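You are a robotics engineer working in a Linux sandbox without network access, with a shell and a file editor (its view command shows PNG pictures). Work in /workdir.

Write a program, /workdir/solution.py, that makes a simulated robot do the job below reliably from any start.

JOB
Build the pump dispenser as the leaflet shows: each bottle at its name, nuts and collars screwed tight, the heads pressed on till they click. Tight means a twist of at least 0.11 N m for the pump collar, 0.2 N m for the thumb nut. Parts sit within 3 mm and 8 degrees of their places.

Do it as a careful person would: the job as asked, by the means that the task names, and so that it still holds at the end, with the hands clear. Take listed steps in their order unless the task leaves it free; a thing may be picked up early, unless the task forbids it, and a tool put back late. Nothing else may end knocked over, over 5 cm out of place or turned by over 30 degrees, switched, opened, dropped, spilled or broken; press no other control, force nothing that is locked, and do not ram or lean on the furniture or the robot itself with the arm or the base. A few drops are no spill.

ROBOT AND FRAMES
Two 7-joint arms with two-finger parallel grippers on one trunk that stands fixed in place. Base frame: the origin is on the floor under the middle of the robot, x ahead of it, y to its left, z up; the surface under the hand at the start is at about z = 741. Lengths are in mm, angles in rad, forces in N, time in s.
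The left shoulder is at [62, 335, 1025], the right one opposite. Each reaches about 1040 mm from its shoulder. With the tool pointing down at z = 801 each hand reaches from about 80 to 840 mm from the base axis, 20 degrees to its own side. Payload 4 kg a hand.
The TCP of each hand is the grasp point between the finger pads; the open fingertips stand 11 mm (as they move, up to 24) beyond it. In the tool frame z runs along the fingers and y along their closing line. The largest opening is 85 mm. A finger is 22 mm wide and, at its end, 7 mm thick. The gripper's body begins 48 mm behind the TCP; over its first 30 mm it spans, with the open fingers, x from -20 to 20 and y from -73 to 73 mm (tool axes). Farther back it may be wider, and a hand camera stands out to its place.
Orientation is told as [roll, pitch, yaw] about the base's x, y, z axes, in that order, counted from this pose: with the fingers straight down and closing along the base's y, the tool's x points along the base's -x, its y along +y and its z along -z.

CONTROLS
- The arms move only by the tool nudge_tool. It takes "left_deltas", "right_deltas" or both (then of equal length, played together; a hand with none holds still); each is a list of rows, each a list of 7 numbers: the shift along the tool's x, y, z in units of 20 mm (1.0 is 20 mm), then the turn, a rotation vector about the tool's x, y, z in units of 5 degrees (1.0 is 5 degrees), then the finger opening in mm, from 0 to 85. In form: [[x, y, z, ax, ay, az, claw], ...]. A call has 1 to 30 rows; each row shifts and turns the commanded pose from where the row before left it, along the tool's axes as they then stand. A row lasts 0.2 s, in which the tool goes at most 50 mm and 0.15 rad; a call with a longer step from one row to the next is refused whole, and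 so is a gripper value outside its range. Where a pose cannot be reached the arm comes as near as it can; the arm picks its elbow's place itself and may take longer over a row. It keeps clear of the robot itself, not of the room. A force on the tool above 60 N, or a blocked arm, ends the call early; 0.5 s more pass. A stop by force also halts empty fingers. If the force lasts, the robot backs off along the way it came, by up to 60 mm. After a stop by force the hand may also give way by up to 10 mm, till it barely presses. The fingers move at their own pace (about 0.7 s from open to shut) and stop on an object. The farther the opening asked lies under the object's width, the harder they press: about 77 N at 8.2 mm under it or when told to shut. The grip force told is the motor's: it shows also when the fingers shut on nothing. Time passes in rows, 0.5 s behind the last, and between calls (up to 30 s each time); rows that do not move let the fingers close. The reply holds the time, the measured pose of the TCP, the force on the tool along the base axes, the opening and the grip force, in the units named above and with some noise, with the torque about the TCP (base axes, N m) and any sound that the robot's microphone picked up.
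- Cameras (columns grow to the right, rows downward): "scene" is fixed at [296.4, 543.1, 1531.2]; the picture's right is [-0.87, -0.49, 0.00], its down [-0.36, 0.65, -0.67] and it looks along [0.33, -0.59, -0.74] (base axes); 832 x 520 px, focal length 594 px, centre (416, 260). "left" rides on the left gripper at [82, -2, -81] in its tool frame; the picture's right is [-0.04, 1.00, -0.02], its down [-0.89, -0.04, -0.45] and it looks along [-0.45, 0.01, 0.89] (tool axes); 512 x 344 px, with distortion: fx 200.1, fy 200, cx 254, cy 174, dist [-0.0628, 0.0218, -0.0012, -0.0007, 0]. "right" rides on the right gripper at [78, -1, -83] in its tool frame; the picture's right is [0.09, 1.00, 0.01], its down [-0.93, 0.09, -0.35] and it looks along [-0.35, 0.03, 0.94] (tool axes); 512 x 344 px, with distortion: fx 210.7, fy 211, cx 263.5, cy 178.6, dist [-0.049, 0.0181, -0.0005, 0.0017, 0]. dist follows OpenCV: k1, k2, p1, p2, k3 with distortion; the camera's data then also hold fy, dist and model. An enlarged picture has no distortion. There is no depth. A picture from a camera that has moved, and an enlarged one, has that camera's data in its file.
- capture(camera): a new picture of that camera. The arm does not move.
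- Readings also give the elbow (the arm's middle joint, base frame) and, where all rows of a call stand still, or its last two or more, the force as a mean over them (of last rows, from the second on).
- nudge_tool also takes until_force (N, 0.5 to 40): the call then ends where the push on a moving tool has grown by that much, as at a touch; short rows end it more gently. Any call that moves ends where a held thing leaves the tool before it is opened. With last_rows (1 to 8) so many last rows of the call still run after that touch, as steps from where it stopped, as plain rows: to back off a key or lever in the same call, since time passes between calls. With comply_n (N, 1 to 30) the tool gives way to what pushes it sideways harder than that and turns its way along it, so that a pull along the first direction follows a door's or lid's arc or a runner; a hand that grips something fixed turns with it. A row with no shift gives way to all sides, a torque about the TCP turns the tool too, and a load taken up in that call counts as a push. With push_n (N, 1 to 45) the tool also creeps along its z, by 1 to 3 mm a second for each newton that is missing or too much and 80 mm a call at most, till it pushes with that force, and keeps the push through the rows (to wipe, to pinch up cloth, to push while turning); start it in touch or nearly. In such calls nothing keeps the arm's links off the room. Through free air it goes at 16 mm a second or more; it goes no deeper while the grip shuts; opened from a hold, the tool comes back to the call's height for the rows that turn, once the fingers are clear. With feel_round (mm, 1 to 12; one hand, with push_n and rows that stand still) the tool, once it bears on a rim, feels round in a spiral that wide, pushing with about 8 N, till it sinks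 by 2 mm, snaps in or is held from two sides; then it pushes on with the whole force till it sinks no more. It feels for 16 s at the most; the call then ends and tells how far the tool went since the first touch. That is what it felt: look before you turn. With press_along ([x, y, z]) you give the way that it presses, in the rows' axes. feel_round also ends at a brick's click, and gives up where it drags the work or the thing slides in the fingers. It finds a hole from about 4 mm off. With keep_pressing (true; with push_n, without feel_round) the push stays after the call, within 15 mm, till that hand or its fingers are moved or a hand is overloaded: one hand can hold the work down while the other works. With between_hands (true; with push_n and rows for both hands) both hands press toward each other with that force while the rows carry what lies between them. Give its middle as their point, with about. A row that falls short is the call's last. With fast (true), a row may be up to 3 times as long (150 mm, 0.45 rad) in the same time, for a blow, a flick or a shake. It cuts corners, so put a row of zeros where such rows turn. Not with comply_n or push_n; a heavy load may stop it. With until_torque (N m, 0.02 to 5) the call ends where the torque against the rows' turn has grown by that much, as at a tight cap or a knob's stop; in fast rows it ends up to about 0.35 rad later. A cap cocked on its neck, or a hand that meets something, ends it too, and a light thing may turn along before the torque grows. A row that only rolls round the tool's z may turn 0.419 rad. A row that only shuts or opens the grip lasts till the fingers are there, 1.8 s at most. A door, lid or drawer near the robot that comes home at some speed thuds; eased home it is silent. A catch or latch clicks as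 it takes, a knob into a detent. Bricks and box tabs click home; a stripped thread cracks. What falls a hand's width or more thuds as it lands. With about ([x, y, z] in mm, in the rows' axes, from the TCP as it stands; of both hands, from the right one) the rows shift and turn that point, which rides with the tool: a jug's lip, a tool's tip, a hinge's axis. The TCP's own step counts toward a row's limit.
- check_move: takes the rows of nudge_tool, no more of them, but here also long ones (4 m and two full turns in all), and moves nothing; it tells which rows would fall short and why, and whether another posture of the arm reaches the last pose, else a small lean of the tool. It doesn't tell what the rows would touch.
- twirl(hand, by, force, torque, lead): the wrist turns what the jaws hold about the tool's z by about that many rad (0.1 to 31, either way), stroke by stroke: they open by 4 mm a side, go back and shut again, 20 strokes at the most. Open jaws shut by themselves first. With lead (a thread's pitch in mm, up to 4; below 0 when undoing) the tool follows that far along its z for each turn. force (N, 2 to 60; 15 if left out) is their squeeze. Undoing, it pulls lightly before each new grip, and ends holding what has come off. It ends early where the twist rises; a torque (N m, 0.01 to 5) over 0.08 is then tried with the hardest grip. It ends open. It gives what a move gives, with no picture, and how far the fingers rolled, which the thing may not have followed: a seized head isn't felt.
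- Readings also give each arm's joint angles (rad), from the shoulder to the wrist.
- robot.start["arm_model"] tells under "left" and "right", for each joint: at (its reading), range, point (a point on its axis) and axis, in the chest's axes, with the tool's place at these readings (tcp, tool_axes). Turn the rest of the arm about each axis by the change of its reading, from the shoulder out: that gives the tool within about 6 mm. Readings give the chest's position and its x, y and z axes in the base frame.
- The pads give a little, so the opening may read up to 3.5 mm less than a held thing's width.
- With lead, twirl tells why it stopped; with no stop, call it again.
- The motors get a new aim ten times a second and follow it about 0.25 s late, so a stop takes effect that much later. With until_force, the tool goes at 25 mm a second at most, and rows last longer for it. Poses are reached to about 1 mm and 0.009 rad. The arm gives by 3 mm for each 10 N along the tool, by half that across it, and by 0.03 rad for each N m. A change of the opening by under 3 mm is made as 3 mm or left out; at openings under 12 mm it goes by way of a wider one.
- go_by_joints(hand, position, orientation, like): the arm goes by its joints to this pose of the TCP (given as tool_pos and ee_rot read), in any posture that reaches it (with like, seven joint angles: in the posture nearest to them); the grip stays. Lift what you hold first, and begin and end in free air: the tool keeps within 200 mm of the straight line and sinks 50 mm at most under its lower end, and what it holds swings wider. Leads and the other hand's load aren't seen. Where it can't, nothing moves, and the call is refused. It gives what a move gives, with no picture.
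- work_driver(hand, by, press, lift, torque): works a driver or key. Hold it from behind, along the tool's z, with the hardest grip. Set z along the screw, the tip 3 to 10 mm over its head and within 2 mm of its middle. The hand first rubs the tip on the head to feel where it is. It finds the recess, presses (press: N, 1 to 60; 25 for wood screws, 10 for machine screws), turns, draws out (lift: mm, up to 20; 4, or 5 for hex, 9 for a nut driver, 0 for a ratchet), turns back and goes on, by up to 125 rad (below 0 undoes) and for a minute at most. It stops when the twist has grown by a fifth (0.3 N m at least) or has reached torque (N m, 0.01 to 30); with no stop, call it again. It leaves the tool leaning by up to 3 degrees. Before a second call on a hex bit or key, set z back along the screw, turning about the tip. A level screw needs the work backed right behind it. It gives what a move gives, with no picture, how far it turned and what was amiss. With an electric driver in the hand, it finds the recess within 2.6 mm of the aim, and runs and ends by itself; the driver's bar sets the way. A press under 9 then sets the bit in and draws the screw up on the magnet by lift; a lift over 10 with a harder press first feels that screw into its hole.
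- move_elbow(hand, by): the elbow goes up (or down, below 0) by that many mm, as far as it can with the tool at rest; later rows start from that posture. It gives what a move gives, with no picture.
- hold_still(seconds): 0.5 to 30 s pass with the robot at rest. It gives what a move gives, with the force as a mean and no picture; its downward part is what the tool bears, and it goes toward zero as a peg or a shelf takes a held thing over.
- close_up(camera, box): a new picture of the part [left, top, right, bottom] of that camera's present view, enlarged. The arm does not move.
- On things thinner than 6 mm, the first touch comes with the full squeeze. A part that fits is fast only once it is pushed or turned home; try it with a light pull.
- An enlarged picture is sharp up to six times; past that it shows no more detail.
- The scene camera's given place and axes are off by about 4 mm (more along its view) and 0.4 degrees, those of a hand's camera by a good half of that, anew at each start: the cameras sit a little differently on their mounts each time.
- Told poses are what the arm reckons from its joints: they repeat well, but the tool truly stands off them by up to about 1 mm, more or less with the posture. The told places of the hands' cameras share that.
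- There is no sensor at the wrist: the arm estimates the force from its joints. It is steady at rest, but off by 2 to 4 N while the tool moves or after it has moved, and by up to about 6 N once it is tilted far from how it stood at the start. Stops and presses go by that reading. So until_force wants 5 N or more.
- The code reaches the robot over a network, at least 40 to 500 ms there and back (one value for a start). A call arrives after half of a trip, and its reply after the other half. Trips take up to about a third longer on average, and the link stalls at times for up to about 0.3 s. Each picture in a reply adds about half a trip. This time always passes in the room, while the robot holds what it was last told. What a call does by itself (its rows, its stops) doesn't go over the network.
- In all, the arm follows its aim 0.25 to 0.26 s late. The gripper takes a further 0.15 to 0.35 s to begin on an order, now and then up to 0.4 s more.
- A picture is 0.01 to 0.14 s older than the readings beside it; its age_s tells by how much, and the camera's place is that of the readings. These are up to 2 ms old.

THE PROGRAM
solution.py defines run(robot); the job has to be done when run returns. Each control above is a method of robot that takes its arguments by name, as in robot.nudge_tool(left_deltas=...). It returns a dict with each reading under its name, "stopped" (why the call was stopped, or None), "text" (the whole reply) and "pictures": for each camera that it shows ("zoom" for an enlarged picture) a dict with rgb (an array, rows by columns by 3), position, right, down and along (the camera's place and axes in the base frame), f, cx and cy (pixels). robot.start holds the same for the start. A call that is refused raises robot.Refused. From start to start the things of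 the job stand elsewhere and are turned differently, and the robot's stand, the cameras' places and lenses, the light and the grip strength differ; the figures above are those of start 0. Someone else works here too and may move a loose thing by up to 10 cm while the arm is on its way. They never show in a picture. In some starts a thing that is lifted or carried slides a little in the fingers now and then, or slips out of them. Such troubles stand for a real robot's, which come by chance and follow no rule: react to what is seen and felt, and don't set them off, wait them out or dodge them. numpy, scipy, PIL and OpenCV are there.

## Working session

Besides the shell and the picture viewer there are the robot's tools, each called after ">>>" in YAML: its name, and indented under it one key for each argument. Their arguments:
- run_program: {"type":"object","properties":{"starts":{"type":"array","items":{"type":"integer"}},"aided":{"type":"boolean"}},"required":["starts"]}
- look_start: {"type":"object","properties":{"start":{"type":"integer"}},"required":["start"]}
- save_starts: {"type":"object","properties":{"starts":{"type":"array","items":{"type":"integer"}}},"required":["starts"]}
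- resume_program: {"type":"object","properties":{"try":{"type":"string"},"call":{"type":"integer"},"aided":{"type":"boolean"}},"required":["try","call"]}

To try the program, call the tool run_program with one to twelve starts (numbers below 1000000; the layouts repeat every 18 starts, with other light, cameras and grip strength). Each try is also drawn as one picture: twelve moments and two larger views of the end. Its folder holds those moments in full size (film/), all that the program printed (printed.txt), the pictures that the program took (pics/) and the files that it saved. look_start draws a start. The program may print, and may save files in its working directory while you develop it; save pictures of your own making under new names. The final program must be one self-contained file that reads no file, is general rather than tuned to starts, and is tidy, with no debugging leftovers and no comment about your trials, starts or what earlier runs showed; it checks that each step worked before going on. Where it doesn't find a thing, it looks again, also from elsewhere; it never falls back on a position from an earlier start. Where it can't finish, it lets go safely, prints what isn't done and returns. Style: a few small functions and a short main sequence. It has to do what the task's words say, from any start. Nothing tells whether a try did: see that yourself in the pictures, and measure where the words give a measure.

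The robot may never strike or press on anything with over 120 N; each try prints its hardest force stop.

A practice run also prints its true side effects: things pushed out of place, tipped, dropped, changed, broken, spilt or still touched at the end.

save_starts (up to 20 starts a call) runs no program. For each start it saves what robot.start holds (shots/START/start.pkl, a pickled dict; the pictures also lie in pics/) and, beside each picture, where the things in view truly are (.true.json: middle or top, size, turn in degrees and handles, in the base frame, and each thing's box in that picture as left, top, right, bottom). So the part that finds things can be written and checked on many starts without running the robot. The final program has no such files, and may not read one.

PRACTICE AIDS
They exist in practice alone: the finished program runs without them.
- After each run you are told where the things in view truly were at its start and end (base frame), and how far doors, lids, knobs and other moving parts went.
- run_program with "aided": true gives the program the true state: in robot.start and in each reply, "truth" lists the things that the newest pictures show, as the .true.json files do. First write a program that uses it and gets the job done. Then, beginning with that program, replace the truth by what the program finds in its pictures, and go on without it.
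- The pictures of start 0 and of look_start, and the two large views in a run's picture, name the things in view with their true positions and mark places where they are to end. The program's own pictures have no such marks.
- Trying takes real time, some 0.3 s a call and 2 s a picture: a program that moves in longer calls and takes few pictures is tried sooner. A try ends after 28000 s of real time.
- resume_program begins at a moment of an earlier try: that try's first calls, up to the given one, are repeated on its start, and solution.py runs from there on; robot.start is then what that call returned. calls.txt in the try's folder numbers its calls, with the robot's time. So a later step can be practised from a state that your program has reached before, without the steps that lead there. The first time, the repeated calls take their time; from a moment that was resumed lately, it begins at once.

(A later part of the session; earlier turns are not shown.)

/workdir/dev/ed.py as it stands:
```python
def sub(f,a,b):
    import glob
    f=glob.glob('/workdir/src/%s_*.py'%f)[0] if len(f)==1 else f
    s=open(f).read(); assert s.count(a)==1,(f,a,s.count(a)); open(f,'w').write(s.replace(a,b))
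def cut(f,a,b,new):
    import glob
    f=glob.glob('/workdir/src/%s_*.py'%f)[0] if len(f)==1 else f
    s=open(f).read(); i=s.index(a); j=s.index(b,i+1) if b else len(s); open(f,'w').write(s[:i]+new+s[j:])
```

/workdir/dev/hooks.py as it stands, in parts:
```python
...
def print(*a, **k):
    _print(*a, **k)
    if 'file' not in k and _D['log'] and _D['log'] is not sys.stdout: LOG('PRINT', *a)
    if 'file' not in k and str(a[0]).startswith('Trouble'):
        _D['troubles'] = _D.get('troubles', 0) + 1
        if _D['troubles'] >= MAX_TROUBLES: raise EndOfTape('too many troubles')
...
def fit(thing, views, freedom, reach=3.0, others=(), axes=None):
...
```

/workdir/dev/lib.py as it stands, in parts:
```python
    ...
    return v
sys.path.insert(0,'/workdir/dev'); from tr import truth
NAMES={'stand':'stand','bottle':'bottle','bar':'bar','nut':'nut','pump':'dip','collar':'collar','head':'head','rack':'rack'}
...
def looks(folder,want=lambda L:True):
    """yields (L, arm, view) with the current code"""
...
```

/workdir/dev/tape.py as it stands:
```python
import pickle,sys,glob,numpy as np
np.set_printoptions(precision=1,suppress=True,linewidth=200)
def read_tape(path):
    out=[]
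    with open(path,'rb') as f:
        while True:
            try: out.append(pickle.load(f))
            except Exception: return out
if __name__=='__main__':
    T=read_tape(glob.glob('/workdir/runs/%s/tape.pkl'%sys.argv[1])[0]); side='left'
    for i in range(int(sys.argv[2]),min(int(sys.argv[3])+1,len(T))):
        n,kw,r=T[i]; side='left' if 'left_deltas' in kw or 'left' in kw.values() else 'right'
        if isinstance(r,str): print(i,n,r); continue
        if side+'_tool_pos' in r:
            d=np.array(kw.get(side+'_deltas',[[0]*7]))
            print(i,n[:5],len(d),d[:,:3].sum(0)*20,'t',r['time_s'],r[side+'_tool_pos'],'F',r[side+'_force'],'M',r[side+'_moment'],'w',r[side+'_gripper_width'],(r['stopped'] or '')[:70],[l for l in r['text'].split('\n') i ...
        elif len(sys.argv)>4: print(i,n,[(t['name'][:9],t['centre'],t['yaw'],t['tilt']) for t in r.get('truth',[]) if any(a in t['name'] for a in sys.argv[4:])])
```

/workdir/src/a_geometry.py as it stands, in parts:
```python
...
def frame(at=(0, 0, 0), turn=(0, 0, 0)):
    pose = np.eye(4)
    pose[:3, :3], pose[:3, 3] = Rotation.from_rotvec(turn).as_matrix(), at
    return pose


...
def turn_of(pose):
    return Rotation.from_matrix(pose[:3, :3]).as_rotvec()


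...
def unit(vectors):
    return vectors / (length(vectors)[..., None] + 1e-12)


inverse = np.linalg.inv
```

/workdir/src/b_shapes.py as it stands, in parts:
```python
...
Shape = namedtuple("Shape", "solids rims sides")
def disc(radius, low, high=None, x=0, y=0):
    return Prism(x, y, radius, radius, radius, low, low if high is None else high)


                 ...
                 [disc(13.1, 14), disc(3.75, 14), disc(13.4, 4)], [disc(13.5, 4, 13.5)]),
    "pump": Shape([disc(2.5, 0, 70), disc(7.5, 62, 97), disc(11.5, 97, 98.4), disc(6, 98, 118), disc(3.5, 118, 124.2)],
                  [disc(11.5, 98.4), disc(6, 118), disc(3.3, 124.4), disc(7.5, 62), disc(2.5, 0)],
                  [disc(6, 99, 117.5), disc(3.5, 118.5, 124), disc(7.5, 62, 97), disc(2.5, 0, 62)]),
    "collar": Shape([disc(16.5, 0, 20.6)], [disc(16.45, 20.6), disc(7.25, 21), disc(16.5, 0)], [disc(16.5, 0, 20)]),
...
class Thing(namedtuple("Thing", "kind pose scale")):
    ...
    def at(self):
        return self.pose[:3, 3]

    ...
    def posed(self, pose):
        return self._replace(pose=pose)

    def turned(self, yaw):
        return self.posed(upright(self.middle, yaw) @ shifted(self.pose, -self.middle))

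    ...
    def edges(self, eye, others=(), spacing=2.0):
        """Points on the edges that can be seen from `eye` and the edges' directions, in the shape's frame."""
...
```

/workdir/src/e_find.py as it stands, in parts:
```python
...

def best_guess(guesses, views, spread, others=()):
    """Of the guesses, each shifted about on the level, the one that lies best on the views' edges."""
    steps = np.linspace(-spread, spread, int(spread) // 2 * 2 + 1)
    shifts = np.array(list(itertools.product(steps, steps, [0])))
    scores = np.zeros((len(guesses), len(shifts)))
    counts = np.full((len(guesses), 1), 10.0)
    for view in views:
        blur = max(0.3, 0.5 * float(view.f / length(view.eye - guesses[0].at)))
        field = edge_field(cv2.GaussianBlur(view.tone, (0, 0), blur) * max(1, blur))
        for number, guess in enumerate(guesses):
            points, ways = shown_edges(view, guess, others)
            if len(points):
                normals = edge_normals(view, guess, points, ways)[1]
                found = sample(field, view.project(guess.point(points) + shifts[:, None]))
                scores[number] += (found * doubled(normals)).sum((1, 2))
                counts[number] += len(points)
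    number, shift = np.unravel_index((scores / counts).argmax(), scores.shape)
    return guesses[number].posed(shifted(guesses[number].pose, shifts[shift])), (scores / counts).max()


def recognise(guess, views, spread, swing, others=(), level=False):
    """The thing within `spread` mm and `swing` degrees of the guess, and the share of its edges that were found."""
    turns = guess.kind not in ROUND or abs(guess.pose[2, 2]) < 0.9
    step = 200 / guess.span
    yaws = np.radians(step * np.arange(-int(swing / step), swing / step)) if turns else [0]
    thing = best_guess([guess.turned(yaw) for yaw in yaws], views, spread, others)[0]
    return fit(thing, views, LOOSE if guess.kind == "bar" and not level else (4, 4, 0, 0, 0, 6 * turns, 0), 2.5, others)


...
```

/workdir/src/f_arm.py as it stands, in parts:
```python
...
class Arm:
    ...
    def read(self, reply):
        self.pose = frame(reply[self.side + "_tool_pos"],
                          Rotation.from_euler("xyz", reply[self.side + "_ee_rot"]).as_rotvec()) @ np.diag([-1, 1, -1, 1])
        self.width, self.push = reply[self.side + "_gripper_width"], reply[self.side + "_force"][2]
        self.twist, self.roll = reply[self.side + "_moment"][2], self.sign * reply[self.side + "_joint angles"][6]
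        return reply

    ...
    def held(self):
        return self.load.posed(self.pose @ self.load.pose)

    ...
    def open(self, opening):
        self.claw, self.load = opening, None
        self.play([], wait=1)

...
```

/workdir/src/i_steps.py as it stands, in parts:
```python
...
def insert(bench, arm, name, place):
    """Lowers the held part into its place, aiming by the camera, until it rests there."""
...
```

View /tmp/b.png

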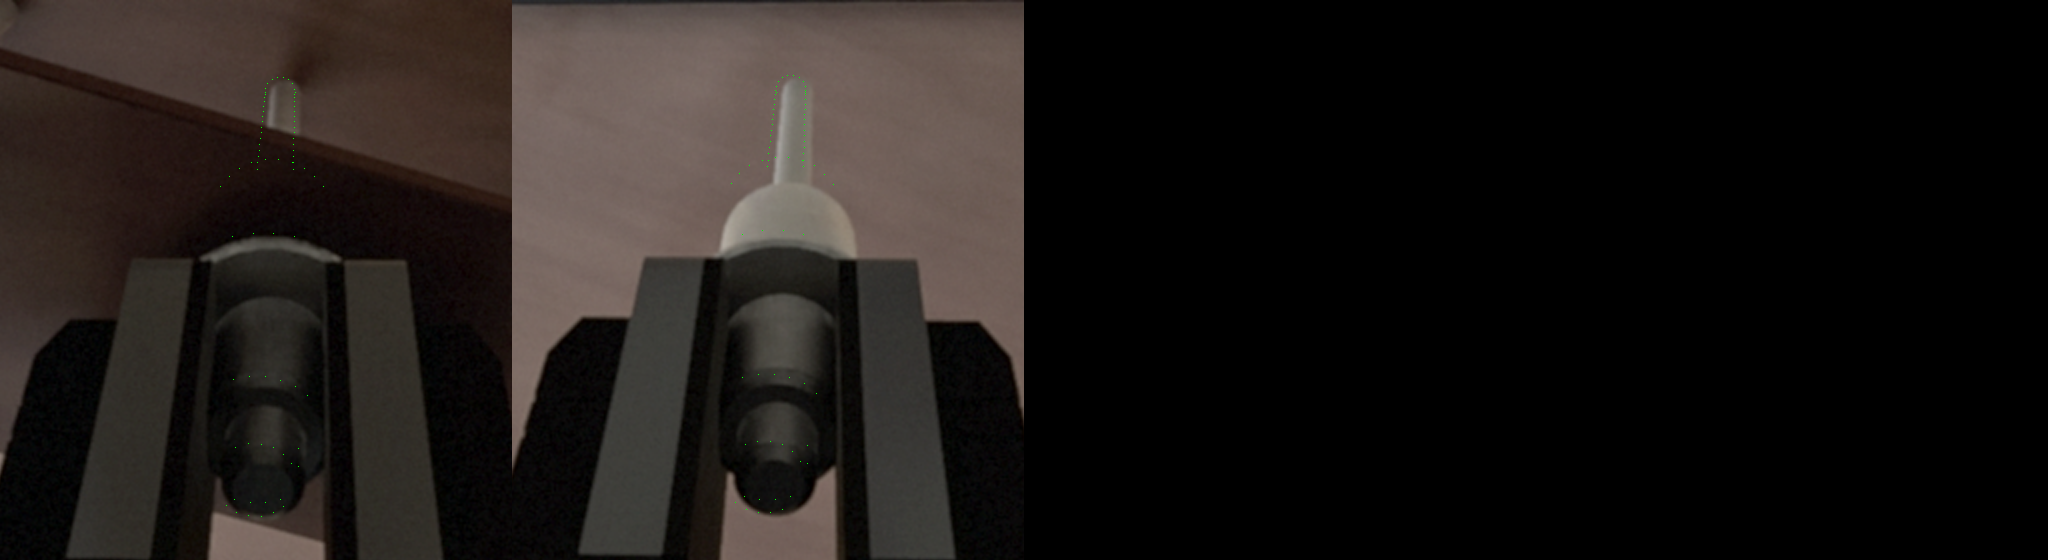

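View /tmp/a.png

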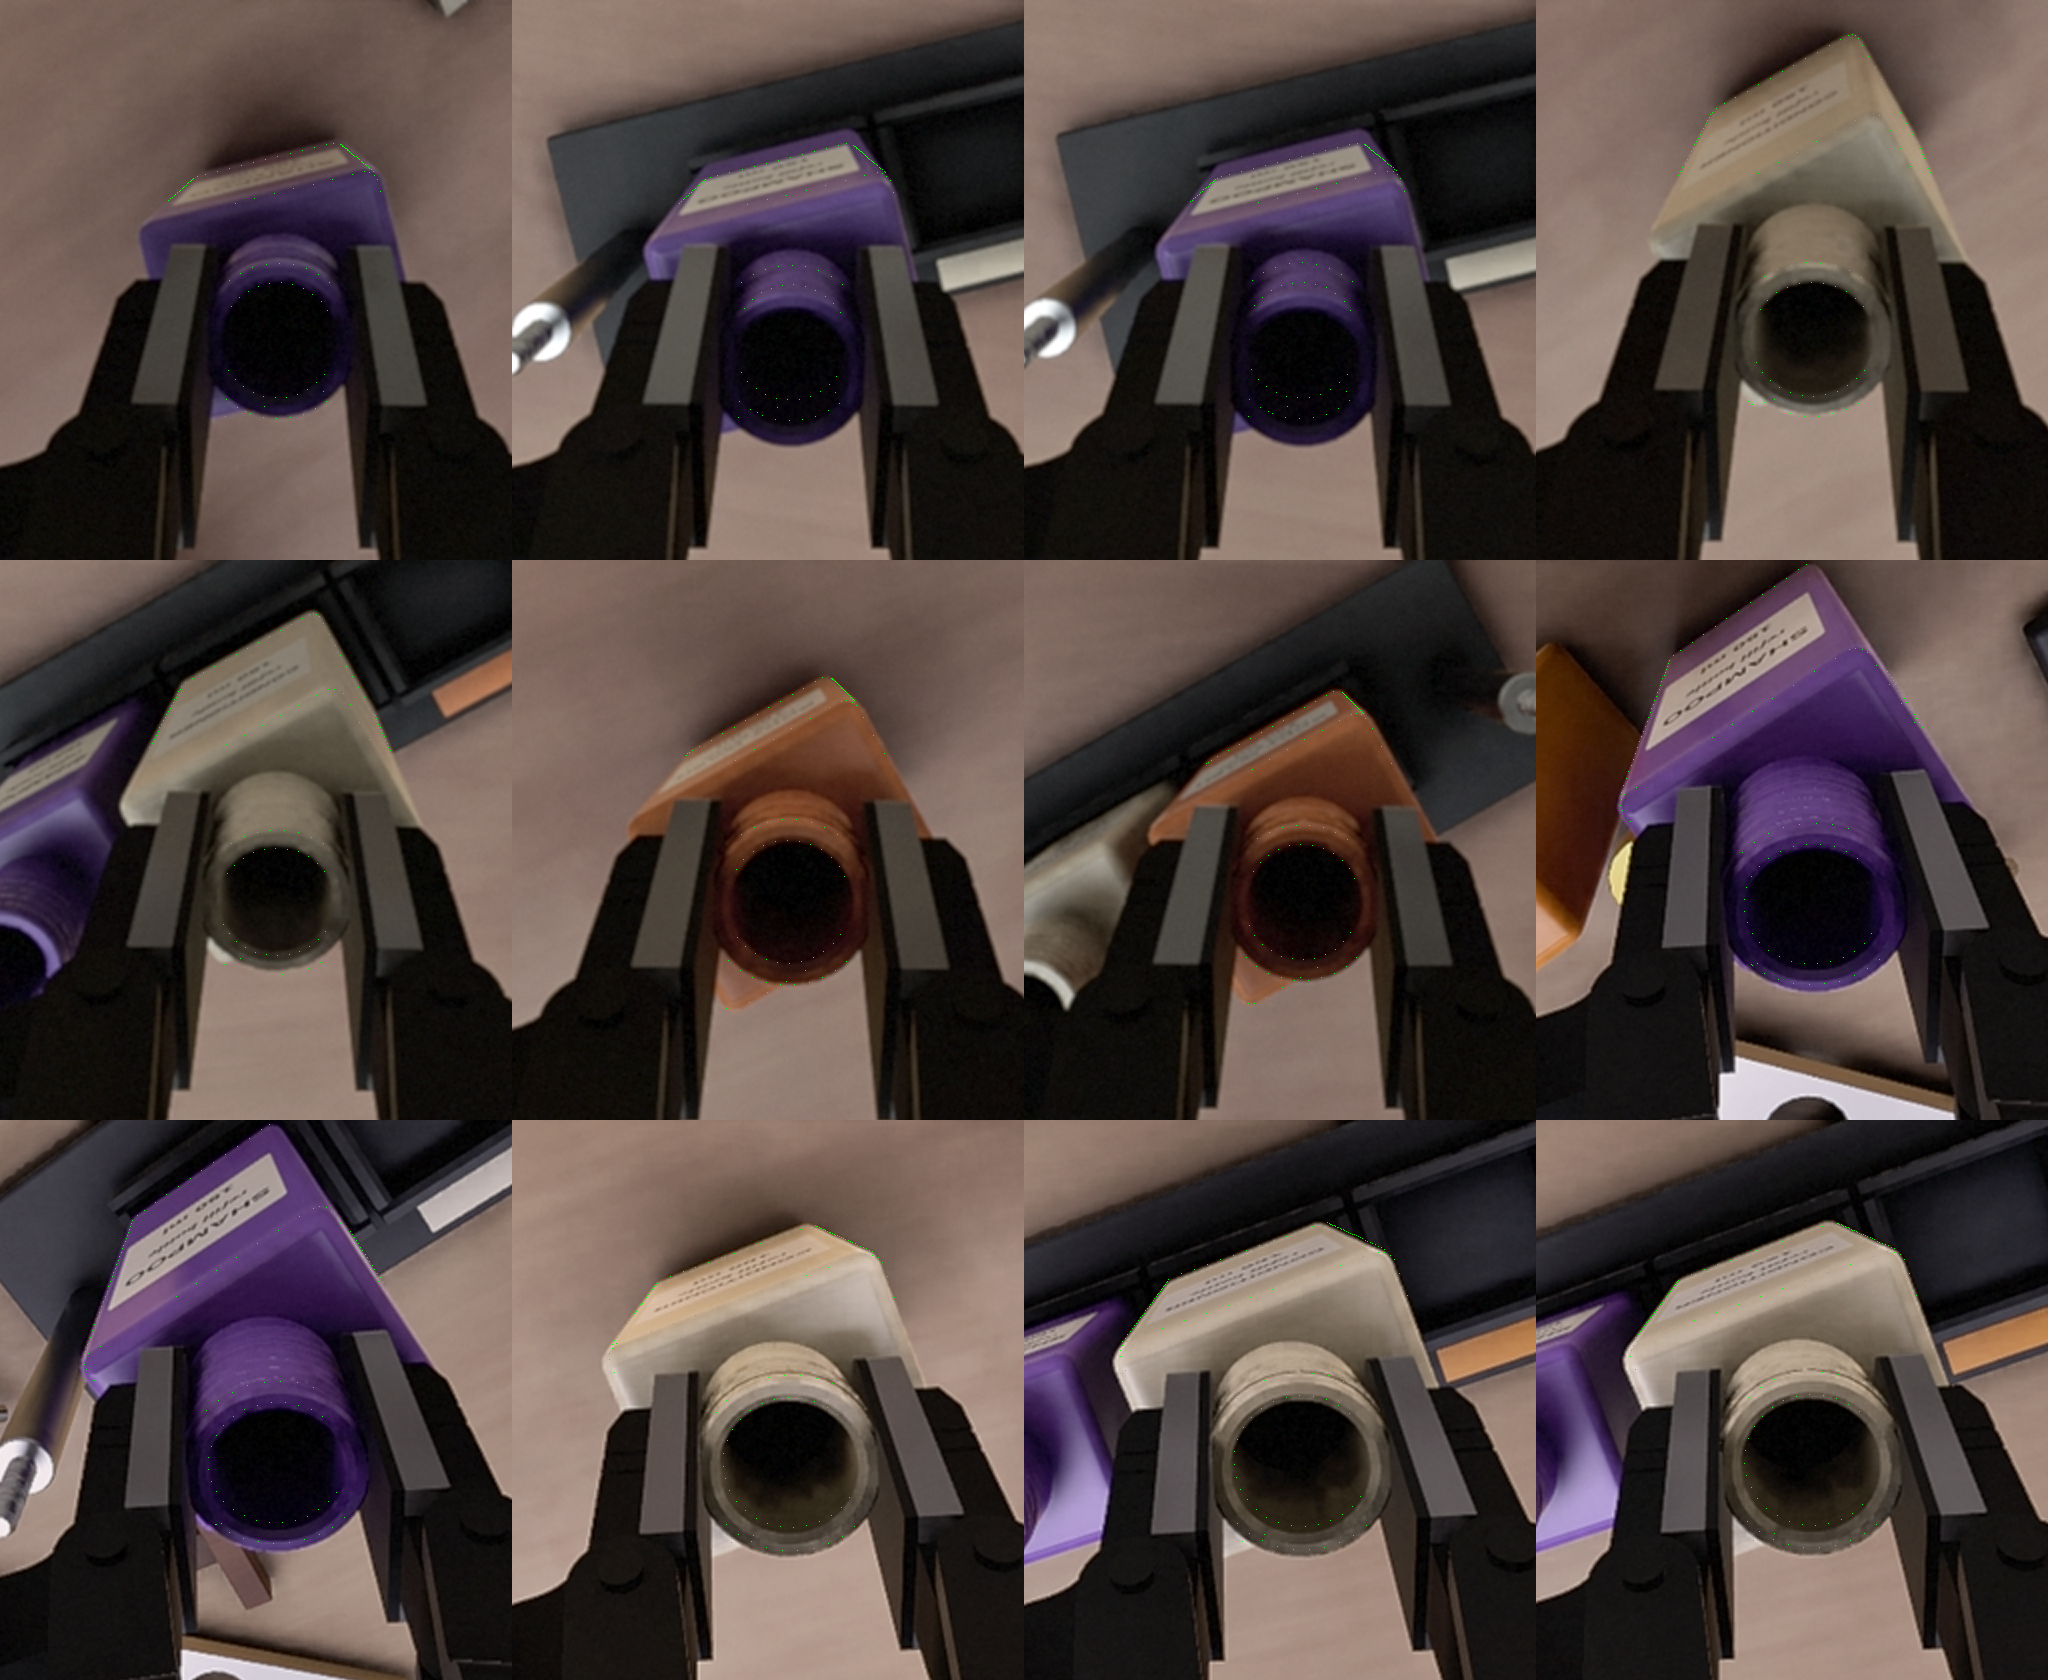

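```bash
cd /workdir && python3 - <<'E'
import sys; sys.path.insert(0,'/workdir/dev')
from ed import *
sub('b','''disc(7.5, 62), disc(2.5, 0)],''','''disc(7, 69.5), disc(2.3, 0)],''')
sub('b','''disc(7.5, 62, 97), disc(2.5, 0, 62)]),''','''disc(7.5, 71, 97), disc(2.5, 0, 69)]),''')
sub('b','''Shape([disc(2.5, 0, 70), disc(7.5, 62, 97),''','''Shape([disc(2.5, 0, 70), disc(7.5, 70, 97),''')
sub('e','''def best_guess(guesses, views, spread, others=()):
    """Of the guesses, each shifted about on the level, the one that lies best on the views' edges."""
    steps = np.linspace(-spread, spread, int(spread) // 2 * 2 + 1)
    shifts = np.array(list(itertools.product(steps, steps, [0])))
''','''def best_guess(guesses, shifts, views, others=()):
    """Of the guesses, each with all the shifts, the one that lies best on the views' edges."""
''')
sub('e','''shifts[shift])), (scores / counts).max()''','''shifts[shift]))''')
sub('e','''    thing = best_guess([guess.turned(yaw) for yaw in yaws], views, spread, others)[0]
''','''    shifts = np.mgrid[-spread:spread + 1:2, -spread:spread + 1:2, 0:1].reshape(3, -1).T
    thing = best_guess([guess.turned(yaw) for yaw in yaws], shifts, views, others)
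''')
E
cat > dev/h2.py <<'E'
exec(open('/workdir/dev/lib.py').read())
rng=np.random.default_rng(0)
def wide(arm,held,view):
    pads=arm.pose@frame((0,0,10))
    guesses=[held.posed(pads@frame(turn=(0,p,0))@inverse(pads)@held.pose) for p in np.radians(np.arange(-9,10,1.5))]
    shifts=np.mgrid[-7:8,0:1,-7:8].reshape(3,-1).T@pads[:3,:3].T
    g=best_guess(guesses,shifts,[view])
    return fit(g,[view],(4,.5,4,.3,4,.3,0),1.5,axes=pads)
def err(t,ref,arm):
    d=t.at-ref.at; x=unit(arm.pose[:3,0]*(1,1,0))
    return '%5.1f %4.1f %4.1f p%4.1f'%(d@x,d@arm.pose[:3,1],d[2],np.degrees(turn_of(t.pose@inverse(ref.pose)))@arm.pose[:3,1])
for d in sys.argv[1:]:
    last=-9
    for L,a,v in looks(d,lambda L:L['kw'].get('at_load')):
        first=a.held.at[2]<L['table']+14
        if first: ref=a.load
        a.load=ref
        t,s=fit(a.held,[v],(.5,.5,.5,.3,.5,.3,0),1.2,axes=a.pose); t0=time.time()
        print(d[-2:],L['n'],'%-6s'%ref.kind,'T' if first else ' ','tight',err(t,a.held,a),'%.2f'%s,end=' | ')
        for k in range(2):
            g=a.held.posed(a.pose@frame(rng.uniform(-3,3,3)*(1,0,1),(0,rng.uniform(-.06,.06),0))@ref.pose)
            t,s=wide(a,g,v); print(err(t,a.held,a),'%.2f'%s,end=' | ')
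        print('%.1f'%(time.time()-t0))
E
python3 dev/h2.py 028_start1 027_start2 026_start0 026_start3
```

```text
t1 62 bottle T tight   1.1  0.8  0.2 p 0.4 0.68 |  -0.9  1.3  2.6 p-1.1 0.76 |  -0.9  1.3  2.5 p-1.1 0.75 | 0.1
t1 65 bottle   tight  -0.0  0.5  0.1 p 0.0 0.44 |   4.3  0.2  3.1 p 3.6 0.89 |   4.3  0.2  3.1 p 3.6 0.89 | 0.1
t1 71 bottle   tight  -0.6 -0.3  0.2 p-0.1 0.43 |   4.0  0.4  2.9 p 3.6 0.88 |   4.0  0.4  3.0 p 3.6 0.89 | 0.1
t1 85 bottle T tight   0.2  0.3 -0.4 p 0.1 0.91 |   0.2  0.3 -1.0 p 0.3 0.86 |   0.2  0.3 -0.9 p 0.3 0.86 | 0.1
t1 88 bottle   tight   1.1  0.1 -0.3 p 0.3 0.82 |   1.1  0.1 -0.8 p 0.5 0.81 |   1.1  0.1 -0.9 p 0.5 0.81 | 0.1
t1 106 bottle T tight   0.1 -0.2 -0.2 p 0.1 0.89 |  -1.3  1.2  0.2 p-0.8 0.90 |  -1.3  1.2  0.2 p-0.8 0.89 | 0.1
t1 109 bottle   tight   0.6 -0.2  0.6 p 0.2 0.88 |   0.6 -0.3  1.7 p-0.1 0.90 |   0.6 -0.3  1.7 p-0.0 0.90 | 0.1
t1 125 bar    T tight   0.1 -0.4 -0.5 p-0.5 0.72 |  -0.3 -0.3 -1.3 p-0.9 0.80 |  -0.3 -0.3 -1.3 p-0.8 0.80 | 0.1
t1 128 bar      tight  -0.2 -0.6 -1.2 p-0.9 0.96 |  -0.2 -0.6 -1.4 p-1.3 0.96 |  -0.2 -0.6 -1.4 p-1.3 0.96 | 0.1
t1 146 nut    T tight  -0.4  0.2 -0.2 p 0.3 0.96 |  -1.6  0.2 -1.4 p-2.6 0.91 |  -1.9  0.2 -1.7 p-3.1 0.84 | 0.1
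t1 149 nut      tight  -0.5  0.6 -0.4 p 0.2 0.95 |  -1.7  0.6 -1.8 p-0.5 0.89 |  -1.7  0.6 -1.8 p-0.7 0.86 | 0.1
t1 278 pump   T tight  -0.1  0.8  0.4 p 0.2 0.47 |   0.3  0.8  2.0 p 0.0 0.52 |  -1.1  0.7 -3.6 p 1.2 0.44 | 0.1
t1 281 pump     tight  -0.2  1.1  0.0 p-0.1 0.70 |  -1.7  1.0 -6.5 p 1.3 0.67 |  -2.0  1.0 -7.4 p 1.4 0.69 | 0.1
t1 300 collar T tight  -0.4  0.4 -0.5 p-0.2 0.69 |  -0.7  0.4 -1.0 p-0.4 0.67 |  -0.7  0.4 -1.0 p-0.4 0.65 | 0.1
t1 303 collar   tight  -0.7  0.6 -0.5 p-0.5 0.83 |  -1.0  0.6 -0.9 p-0.9 0.86 |  -1.0  0.6 -0.9 p-0.8 0.86 | 0.1
t2 136 bottle T tight  -0.4 -0.7  0.9 p-0.1 0.85 |  -0.4 -0.7  1.6 p-0.3 0.94 |  -0.4 -0.7  1.6 p-0.3 0.94 | 0.1
t2 139 bottle   tight   0.2 -0.3  1.2 p 0.2 0.87 |   0.2 -0.3  1.5 p 0.1 0.89 |   0.2 -0.3  1.5 p 0.1 0.89 | 0.1
t2 156 bottle T tight  -0.1 -0.2  0.9 p 0.1 0.87 |  -0.2 -0.2  1.6 p-0.0 0.87 |  -0.2 -0.2  1.5 p-0.0 0.87 | 0.1
t2 159 bottle   tight  -0.5 -0.3  0.9 p 0.0 0.83 |  -0.6 -0.3  1.3 p-0.1 0.83 |  -0.6 -0.3  1.3 p-0.1 0.83 | 0.1
t2 165 bottle   tight  -0.4 -0.4 -0.4 p-0.1 0.70 |  -0.3 -0.3  1.7 p-0.0 0.81 |  -0.3 -0.3  1.8 p-0.0 0.81 | 0.1
t2 182 bottle T tight   0.2 -0.4  1.1 p 0.1 0.87 |   0.1 -0.5  1.7 p 0.0 0.84 |   0.1 -0.5  1.7 p 0.0 0.84 | 0.1
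t2 185 bottle   tight   0.4 -0.7  1.1 p 0.3 0.91 |   0.3 -0.7  1.6 p 0.2 0.92 |   0.4 -0.7  1.6 p 0.2 0.91 | 0.1
t2 204 bar    T tight  -0.4 -0.8 -0.7 p-0.1 0.85 |  -0.5 -0.8 -0.9 p-0.2 0.87 |  -0.5 -0.8 -0.9 p-0.2 0.87 | 0.1
t2 207 bar      tight   0.1 -0.7 -0.9 p 0.2 0.96 |   0.1 -0.7 -0.9 p 0.1 0.96 |   0.1 -0.7 -0.9 p 0.2 0.96 | 0.1
t2 224 nut    T tight  -0.2 -0.5  0.7 p 0.0 0.89 |   0.4 -0.5  1.8 p 0.8 0.95 |   0.4 -0.5  1.8 p 0.8 0.95 | 0.1
t2 227 nut      tight  -0.7 -0.4  0.8 p-0.1 0.93 |  -0.1 -0.4  1.6 p 0.5 0.93 |  -0.1 -0.4  1.7 p 0.5 0.96 | 0.1
```

```bash
cd /workdir && grep -n -A14 'INSERT left bottle 2' runs/027_start2/log.txt | head -30; python3 dev/tape.py 027_start2 158 172; grep -n 'feel\|INSERT' runs/026_start0/log.txt runs/026_start3/log.txt | head -40
```

```text
51: 157  406.3 INSERT left bottle 2 0
52- 159  412.6    hand bottle shift [-0.3  0.1  0. ] turn [ 0.1 -0.1 -0. ] share 0.86
53- 159  412.6       true in tool [-16.6   0.4  63.9] yaw -72 tilt 0
54- 160  412.6    see stand@[674.4 -97.5 736.9] y-92.8 l0.0 moved [-0.8 -0.1  0. ] -0.1 share 0.64
55- 162  417.4    feel True off [ 0.8  0.5 17.7] push 0.4
56- 165  420.7    hand bottle shift [ 0.2  0.  -0.4] turn [ 0.   0.1 -0.1] share 0.85
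57- 165  420.7       true in tool [-16.6   0.6  63.2] yaw -72 tilt 0
58- 166  420.7    see stand@[674.9 -98.  736.9] y-92.6 l0.0 moved [ 0.4 -0.5  0. ] 0.1 share 0.63
59- 169  427.4    feel False off [ 0.5 -0.2  5.5] push 5.1
60- 173  432.9    see bottle@[675.3 -97.7 751.9] y86.4 l0.0 moved [0.5 0.3 0. ] -0.9 share 0.79
61- 173  432.9 FIT_PART bottle 3 bottle 60
62- 173  432.9 PICK_UP bottle 3 left side59 tilt20
63- 175  437.8    see bottle@[769.  175.1 736.9] y-83.7 l0.0 moved [-0.1 -0.6  0. ] -2.2 share 0.92
64- 177  442.1    feel False off [-0.4  0.4 -0.3] push 1.3
65- 180  446.4    shut 24.8 at [763.8 178.1 868.2] roll 0.2
158 nudge 25 [ 56.4 411.5   8.2] t 412.6 [670.1, -94.9, 911.7] F [-1.5, -0.1, -0.9] M [0.29, -0.25, 0.06] w 24.5  
161 nudge 3 [-2.4  0.8  3.5] t 415.3 [669.3, -95.4, 907.5] F [-1.1, -0.4, -0.1] M [0.22, -0.1, -0.02] w 24.5  
162 nudge 8 [-10.3   0.1  27.1] t 417.4 [669.6, -94.8, 896.1] F [0.9, -1.2, 0.4] M [0.22, 0.09, -0.06] w 24.5 stopped in row 6 (left hand): the force on the tool changed by as much 
163 nudge 2 [  5.1   0.8 -15.7] t 418.7 [668.3, -95.7, 913.3] F [0.2, -0.5, 0.1] M [0.24, 0.06, 0.1] w 24.5  
164 nudge 6 [ 0.2 -0.5  0.8] t 420.7 [668.4, -95.7, 912.1] F [-0.6, -0.5, 0.2] M [0.3, -0.1, 0.3] w 24.5  
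167 nudge 3 [-0.9 -0.1  4.9] t 423.6 [669.4, -95.7, 907.2] F [-0.6, -0.2, 0.5] M [0.17, 0.06, 0.0] w 24.5  
168 nudge 3 [-0.1  0.2 -0. ] t 424.9 [669.4, -95.7, 907.1] F [0.2, -0.1, 0.3] M [0.18, -0.1, -0.04] w 24.5  
169 nudge 8 [-9.9  0.1 27.3] t 427.4 [669.7, -96.0, 883.5] F [-2.4, 1.1, 5.1] M [0.22, 0.08, -0.06] w 24.5  
170 nudge 1 [0. 0. 0.] t 429.3 [669.7, -96.0, 883.5] F [-1.1, -0.2, 0.4] M [0.16, -0.04, 0.02] w 41.0  
171 nudge 4 [ 11.8   0.1 -32.9] t 430.9 [669.6, -95.8, 914.2] F [0.1, -0.2, 0.1] M [0.0, 0.01, -0.09] w 41.0  
172 nudge 6 [-26.8   0.1 -20.2] t 432.9 [638.8, -85.6, 923.3] F [-0.1, -0.5, -0.5] M [0.32, 0.09, 0.01] w 41.0  
runs/026_start0/log.txt:10:  43  112.7    feel False off [ 0.6  0.2 -0.4] push -1.0
runs/026_start0/log.txt:16:  56  132.7    feel False off [-0.2 -0.5 -0.2] push 0.5
runs/026_start0/log.txt:19:  62  138.7 INSERT left bottle 1 -60
runs/026_start0/log.txt:22:  69  150.8    feel True off [ 0.5 -0.1  5. ] push 1.8
runs/026_start0/log.txt:27:  77  161.4    feel False off [ 0.1 -0.4  0. ] push -1.4
runs/026_start0/log.txt:30:  81  165.2 INSERT left bottle 2 0
runs/026_start0/log.txt:33:  86  175.0    feel True off [-0.5 -0.4 17.6] push 2.4
runs/026_start0/log.txt:36:  94  185.6    feel False off [-0.  -0.7  3.1] push 2.5
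runs/026_start0/log.txt:41: 102  196.8    feel False off [-0.7 -0.5  0.2] push -0.5
runs/026_start0/log.txt:44: 108  202.8 INSERT left bottle 3 60
runs/026_start0/log.txt:47: 113  214.2    feel False off [ 0.1 -0.7  5.3] push 6.2
runs/026_start0/log.txt:52: 122  233.1    feel False off [-0.4  0.4  0.2] push 1.7
runs/026_start0/log.txt:55: 128  240.0 INSERT right bar 1 0
runs/026_start0/log.txt:61: 132  246.0 INSERT right bar 1 0
runs/026_start0/log.txt:67: 136  250.8 INSERT right bar 1 0
runs/026_start0/log.txt:73: 140  255.4 INSERT right bar 1 0
runs/026_start0/log.txt:79: 144  260.1 INSERT right bar 1 0
runs/026_start0/log.txt:85: 148  264.9 INSERT right bar 1 0
runs/026_start0/log.txt:91: 152  269.6 INSERT right bar 1 0
runs/026_start3/log.txt:11:  42  108.5    feel False off [-0.2  0.2  0.2] push 3.3
runs/026_start3/log.txt:15:  50  121.3    feel True off [-0.3  0.5  3.3] push 1.7
runs/026_start3/log.txt:18:  57  136.8    feel False off [ 0.2 -0.3 -0.7] push -0.1
runs/026_start3/log.txt:22:  65  146.8    feel False off [ 0.6 -0.5  3.3] push 3.6
runs/026_start3/log.txt:24:  71  156.9    feel False off [-0.4  0.4 -1.2] push -1.9
runs/026_start3/log.txt:30:  85  180.5    feel False off [-0.1 -0.6 -0.5] push -1.4
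runs/026_start3/log.txt:33:  91  186.8 INSERT left bottle 1 -60
runs/026_start3/log.txt:36:  98  200.4    feel True off [ 0.  -0.4  5. ] push 0.2
runs/026_start3/log.txt:41: 106  212.1    feel False off [-0.1 -0.5  0.8] push -1.2
runs/026_start3/log.txt:44: 112  218.3 INSERT left bottle 2 0
runs/026_start3/log.txt:47: 119  232.1    feel False off [0.  0.2 5.1] push 4.3
runs/026_start3/log.txt:52: 127  245.6    feel False off [ 0.1 -0.2 -0.1] push -1.7
runs/026_start3/log.txt:55: 131  249.3 INSERT left bottle 3 60
runs/026_start3/log.txt:58: 138  262.8    feel True off [ 1.2  0.9 18.8] push -0.5
runs/026_start3/log.txt:61: 146  276.5    feel True off [-0.4  0.4 18.5] push -1.9
runs/026_start3/log.txt:64: 152  287.9    feel True off [ 0.2  0.4 19.4] push -0.6
runs/026_start3/log.txt:67: 159  299.5    feel False off [ 0.3 -0.5  5.2] push 3.2
runs/026_start3/log.txt:72: 168  319.4    feel False off [ 0.4 -0.4  0.5] push 2.0
runs/026_start3/log.txt:75: 174  326.3 INSERT right bar 1 0
runs/026_start3/log.txt:81: 178  332.8 INSERT right bar 1 0
runs/026_start3/log.txt:87: 182  337.5 INSERT right bar 1 0
```

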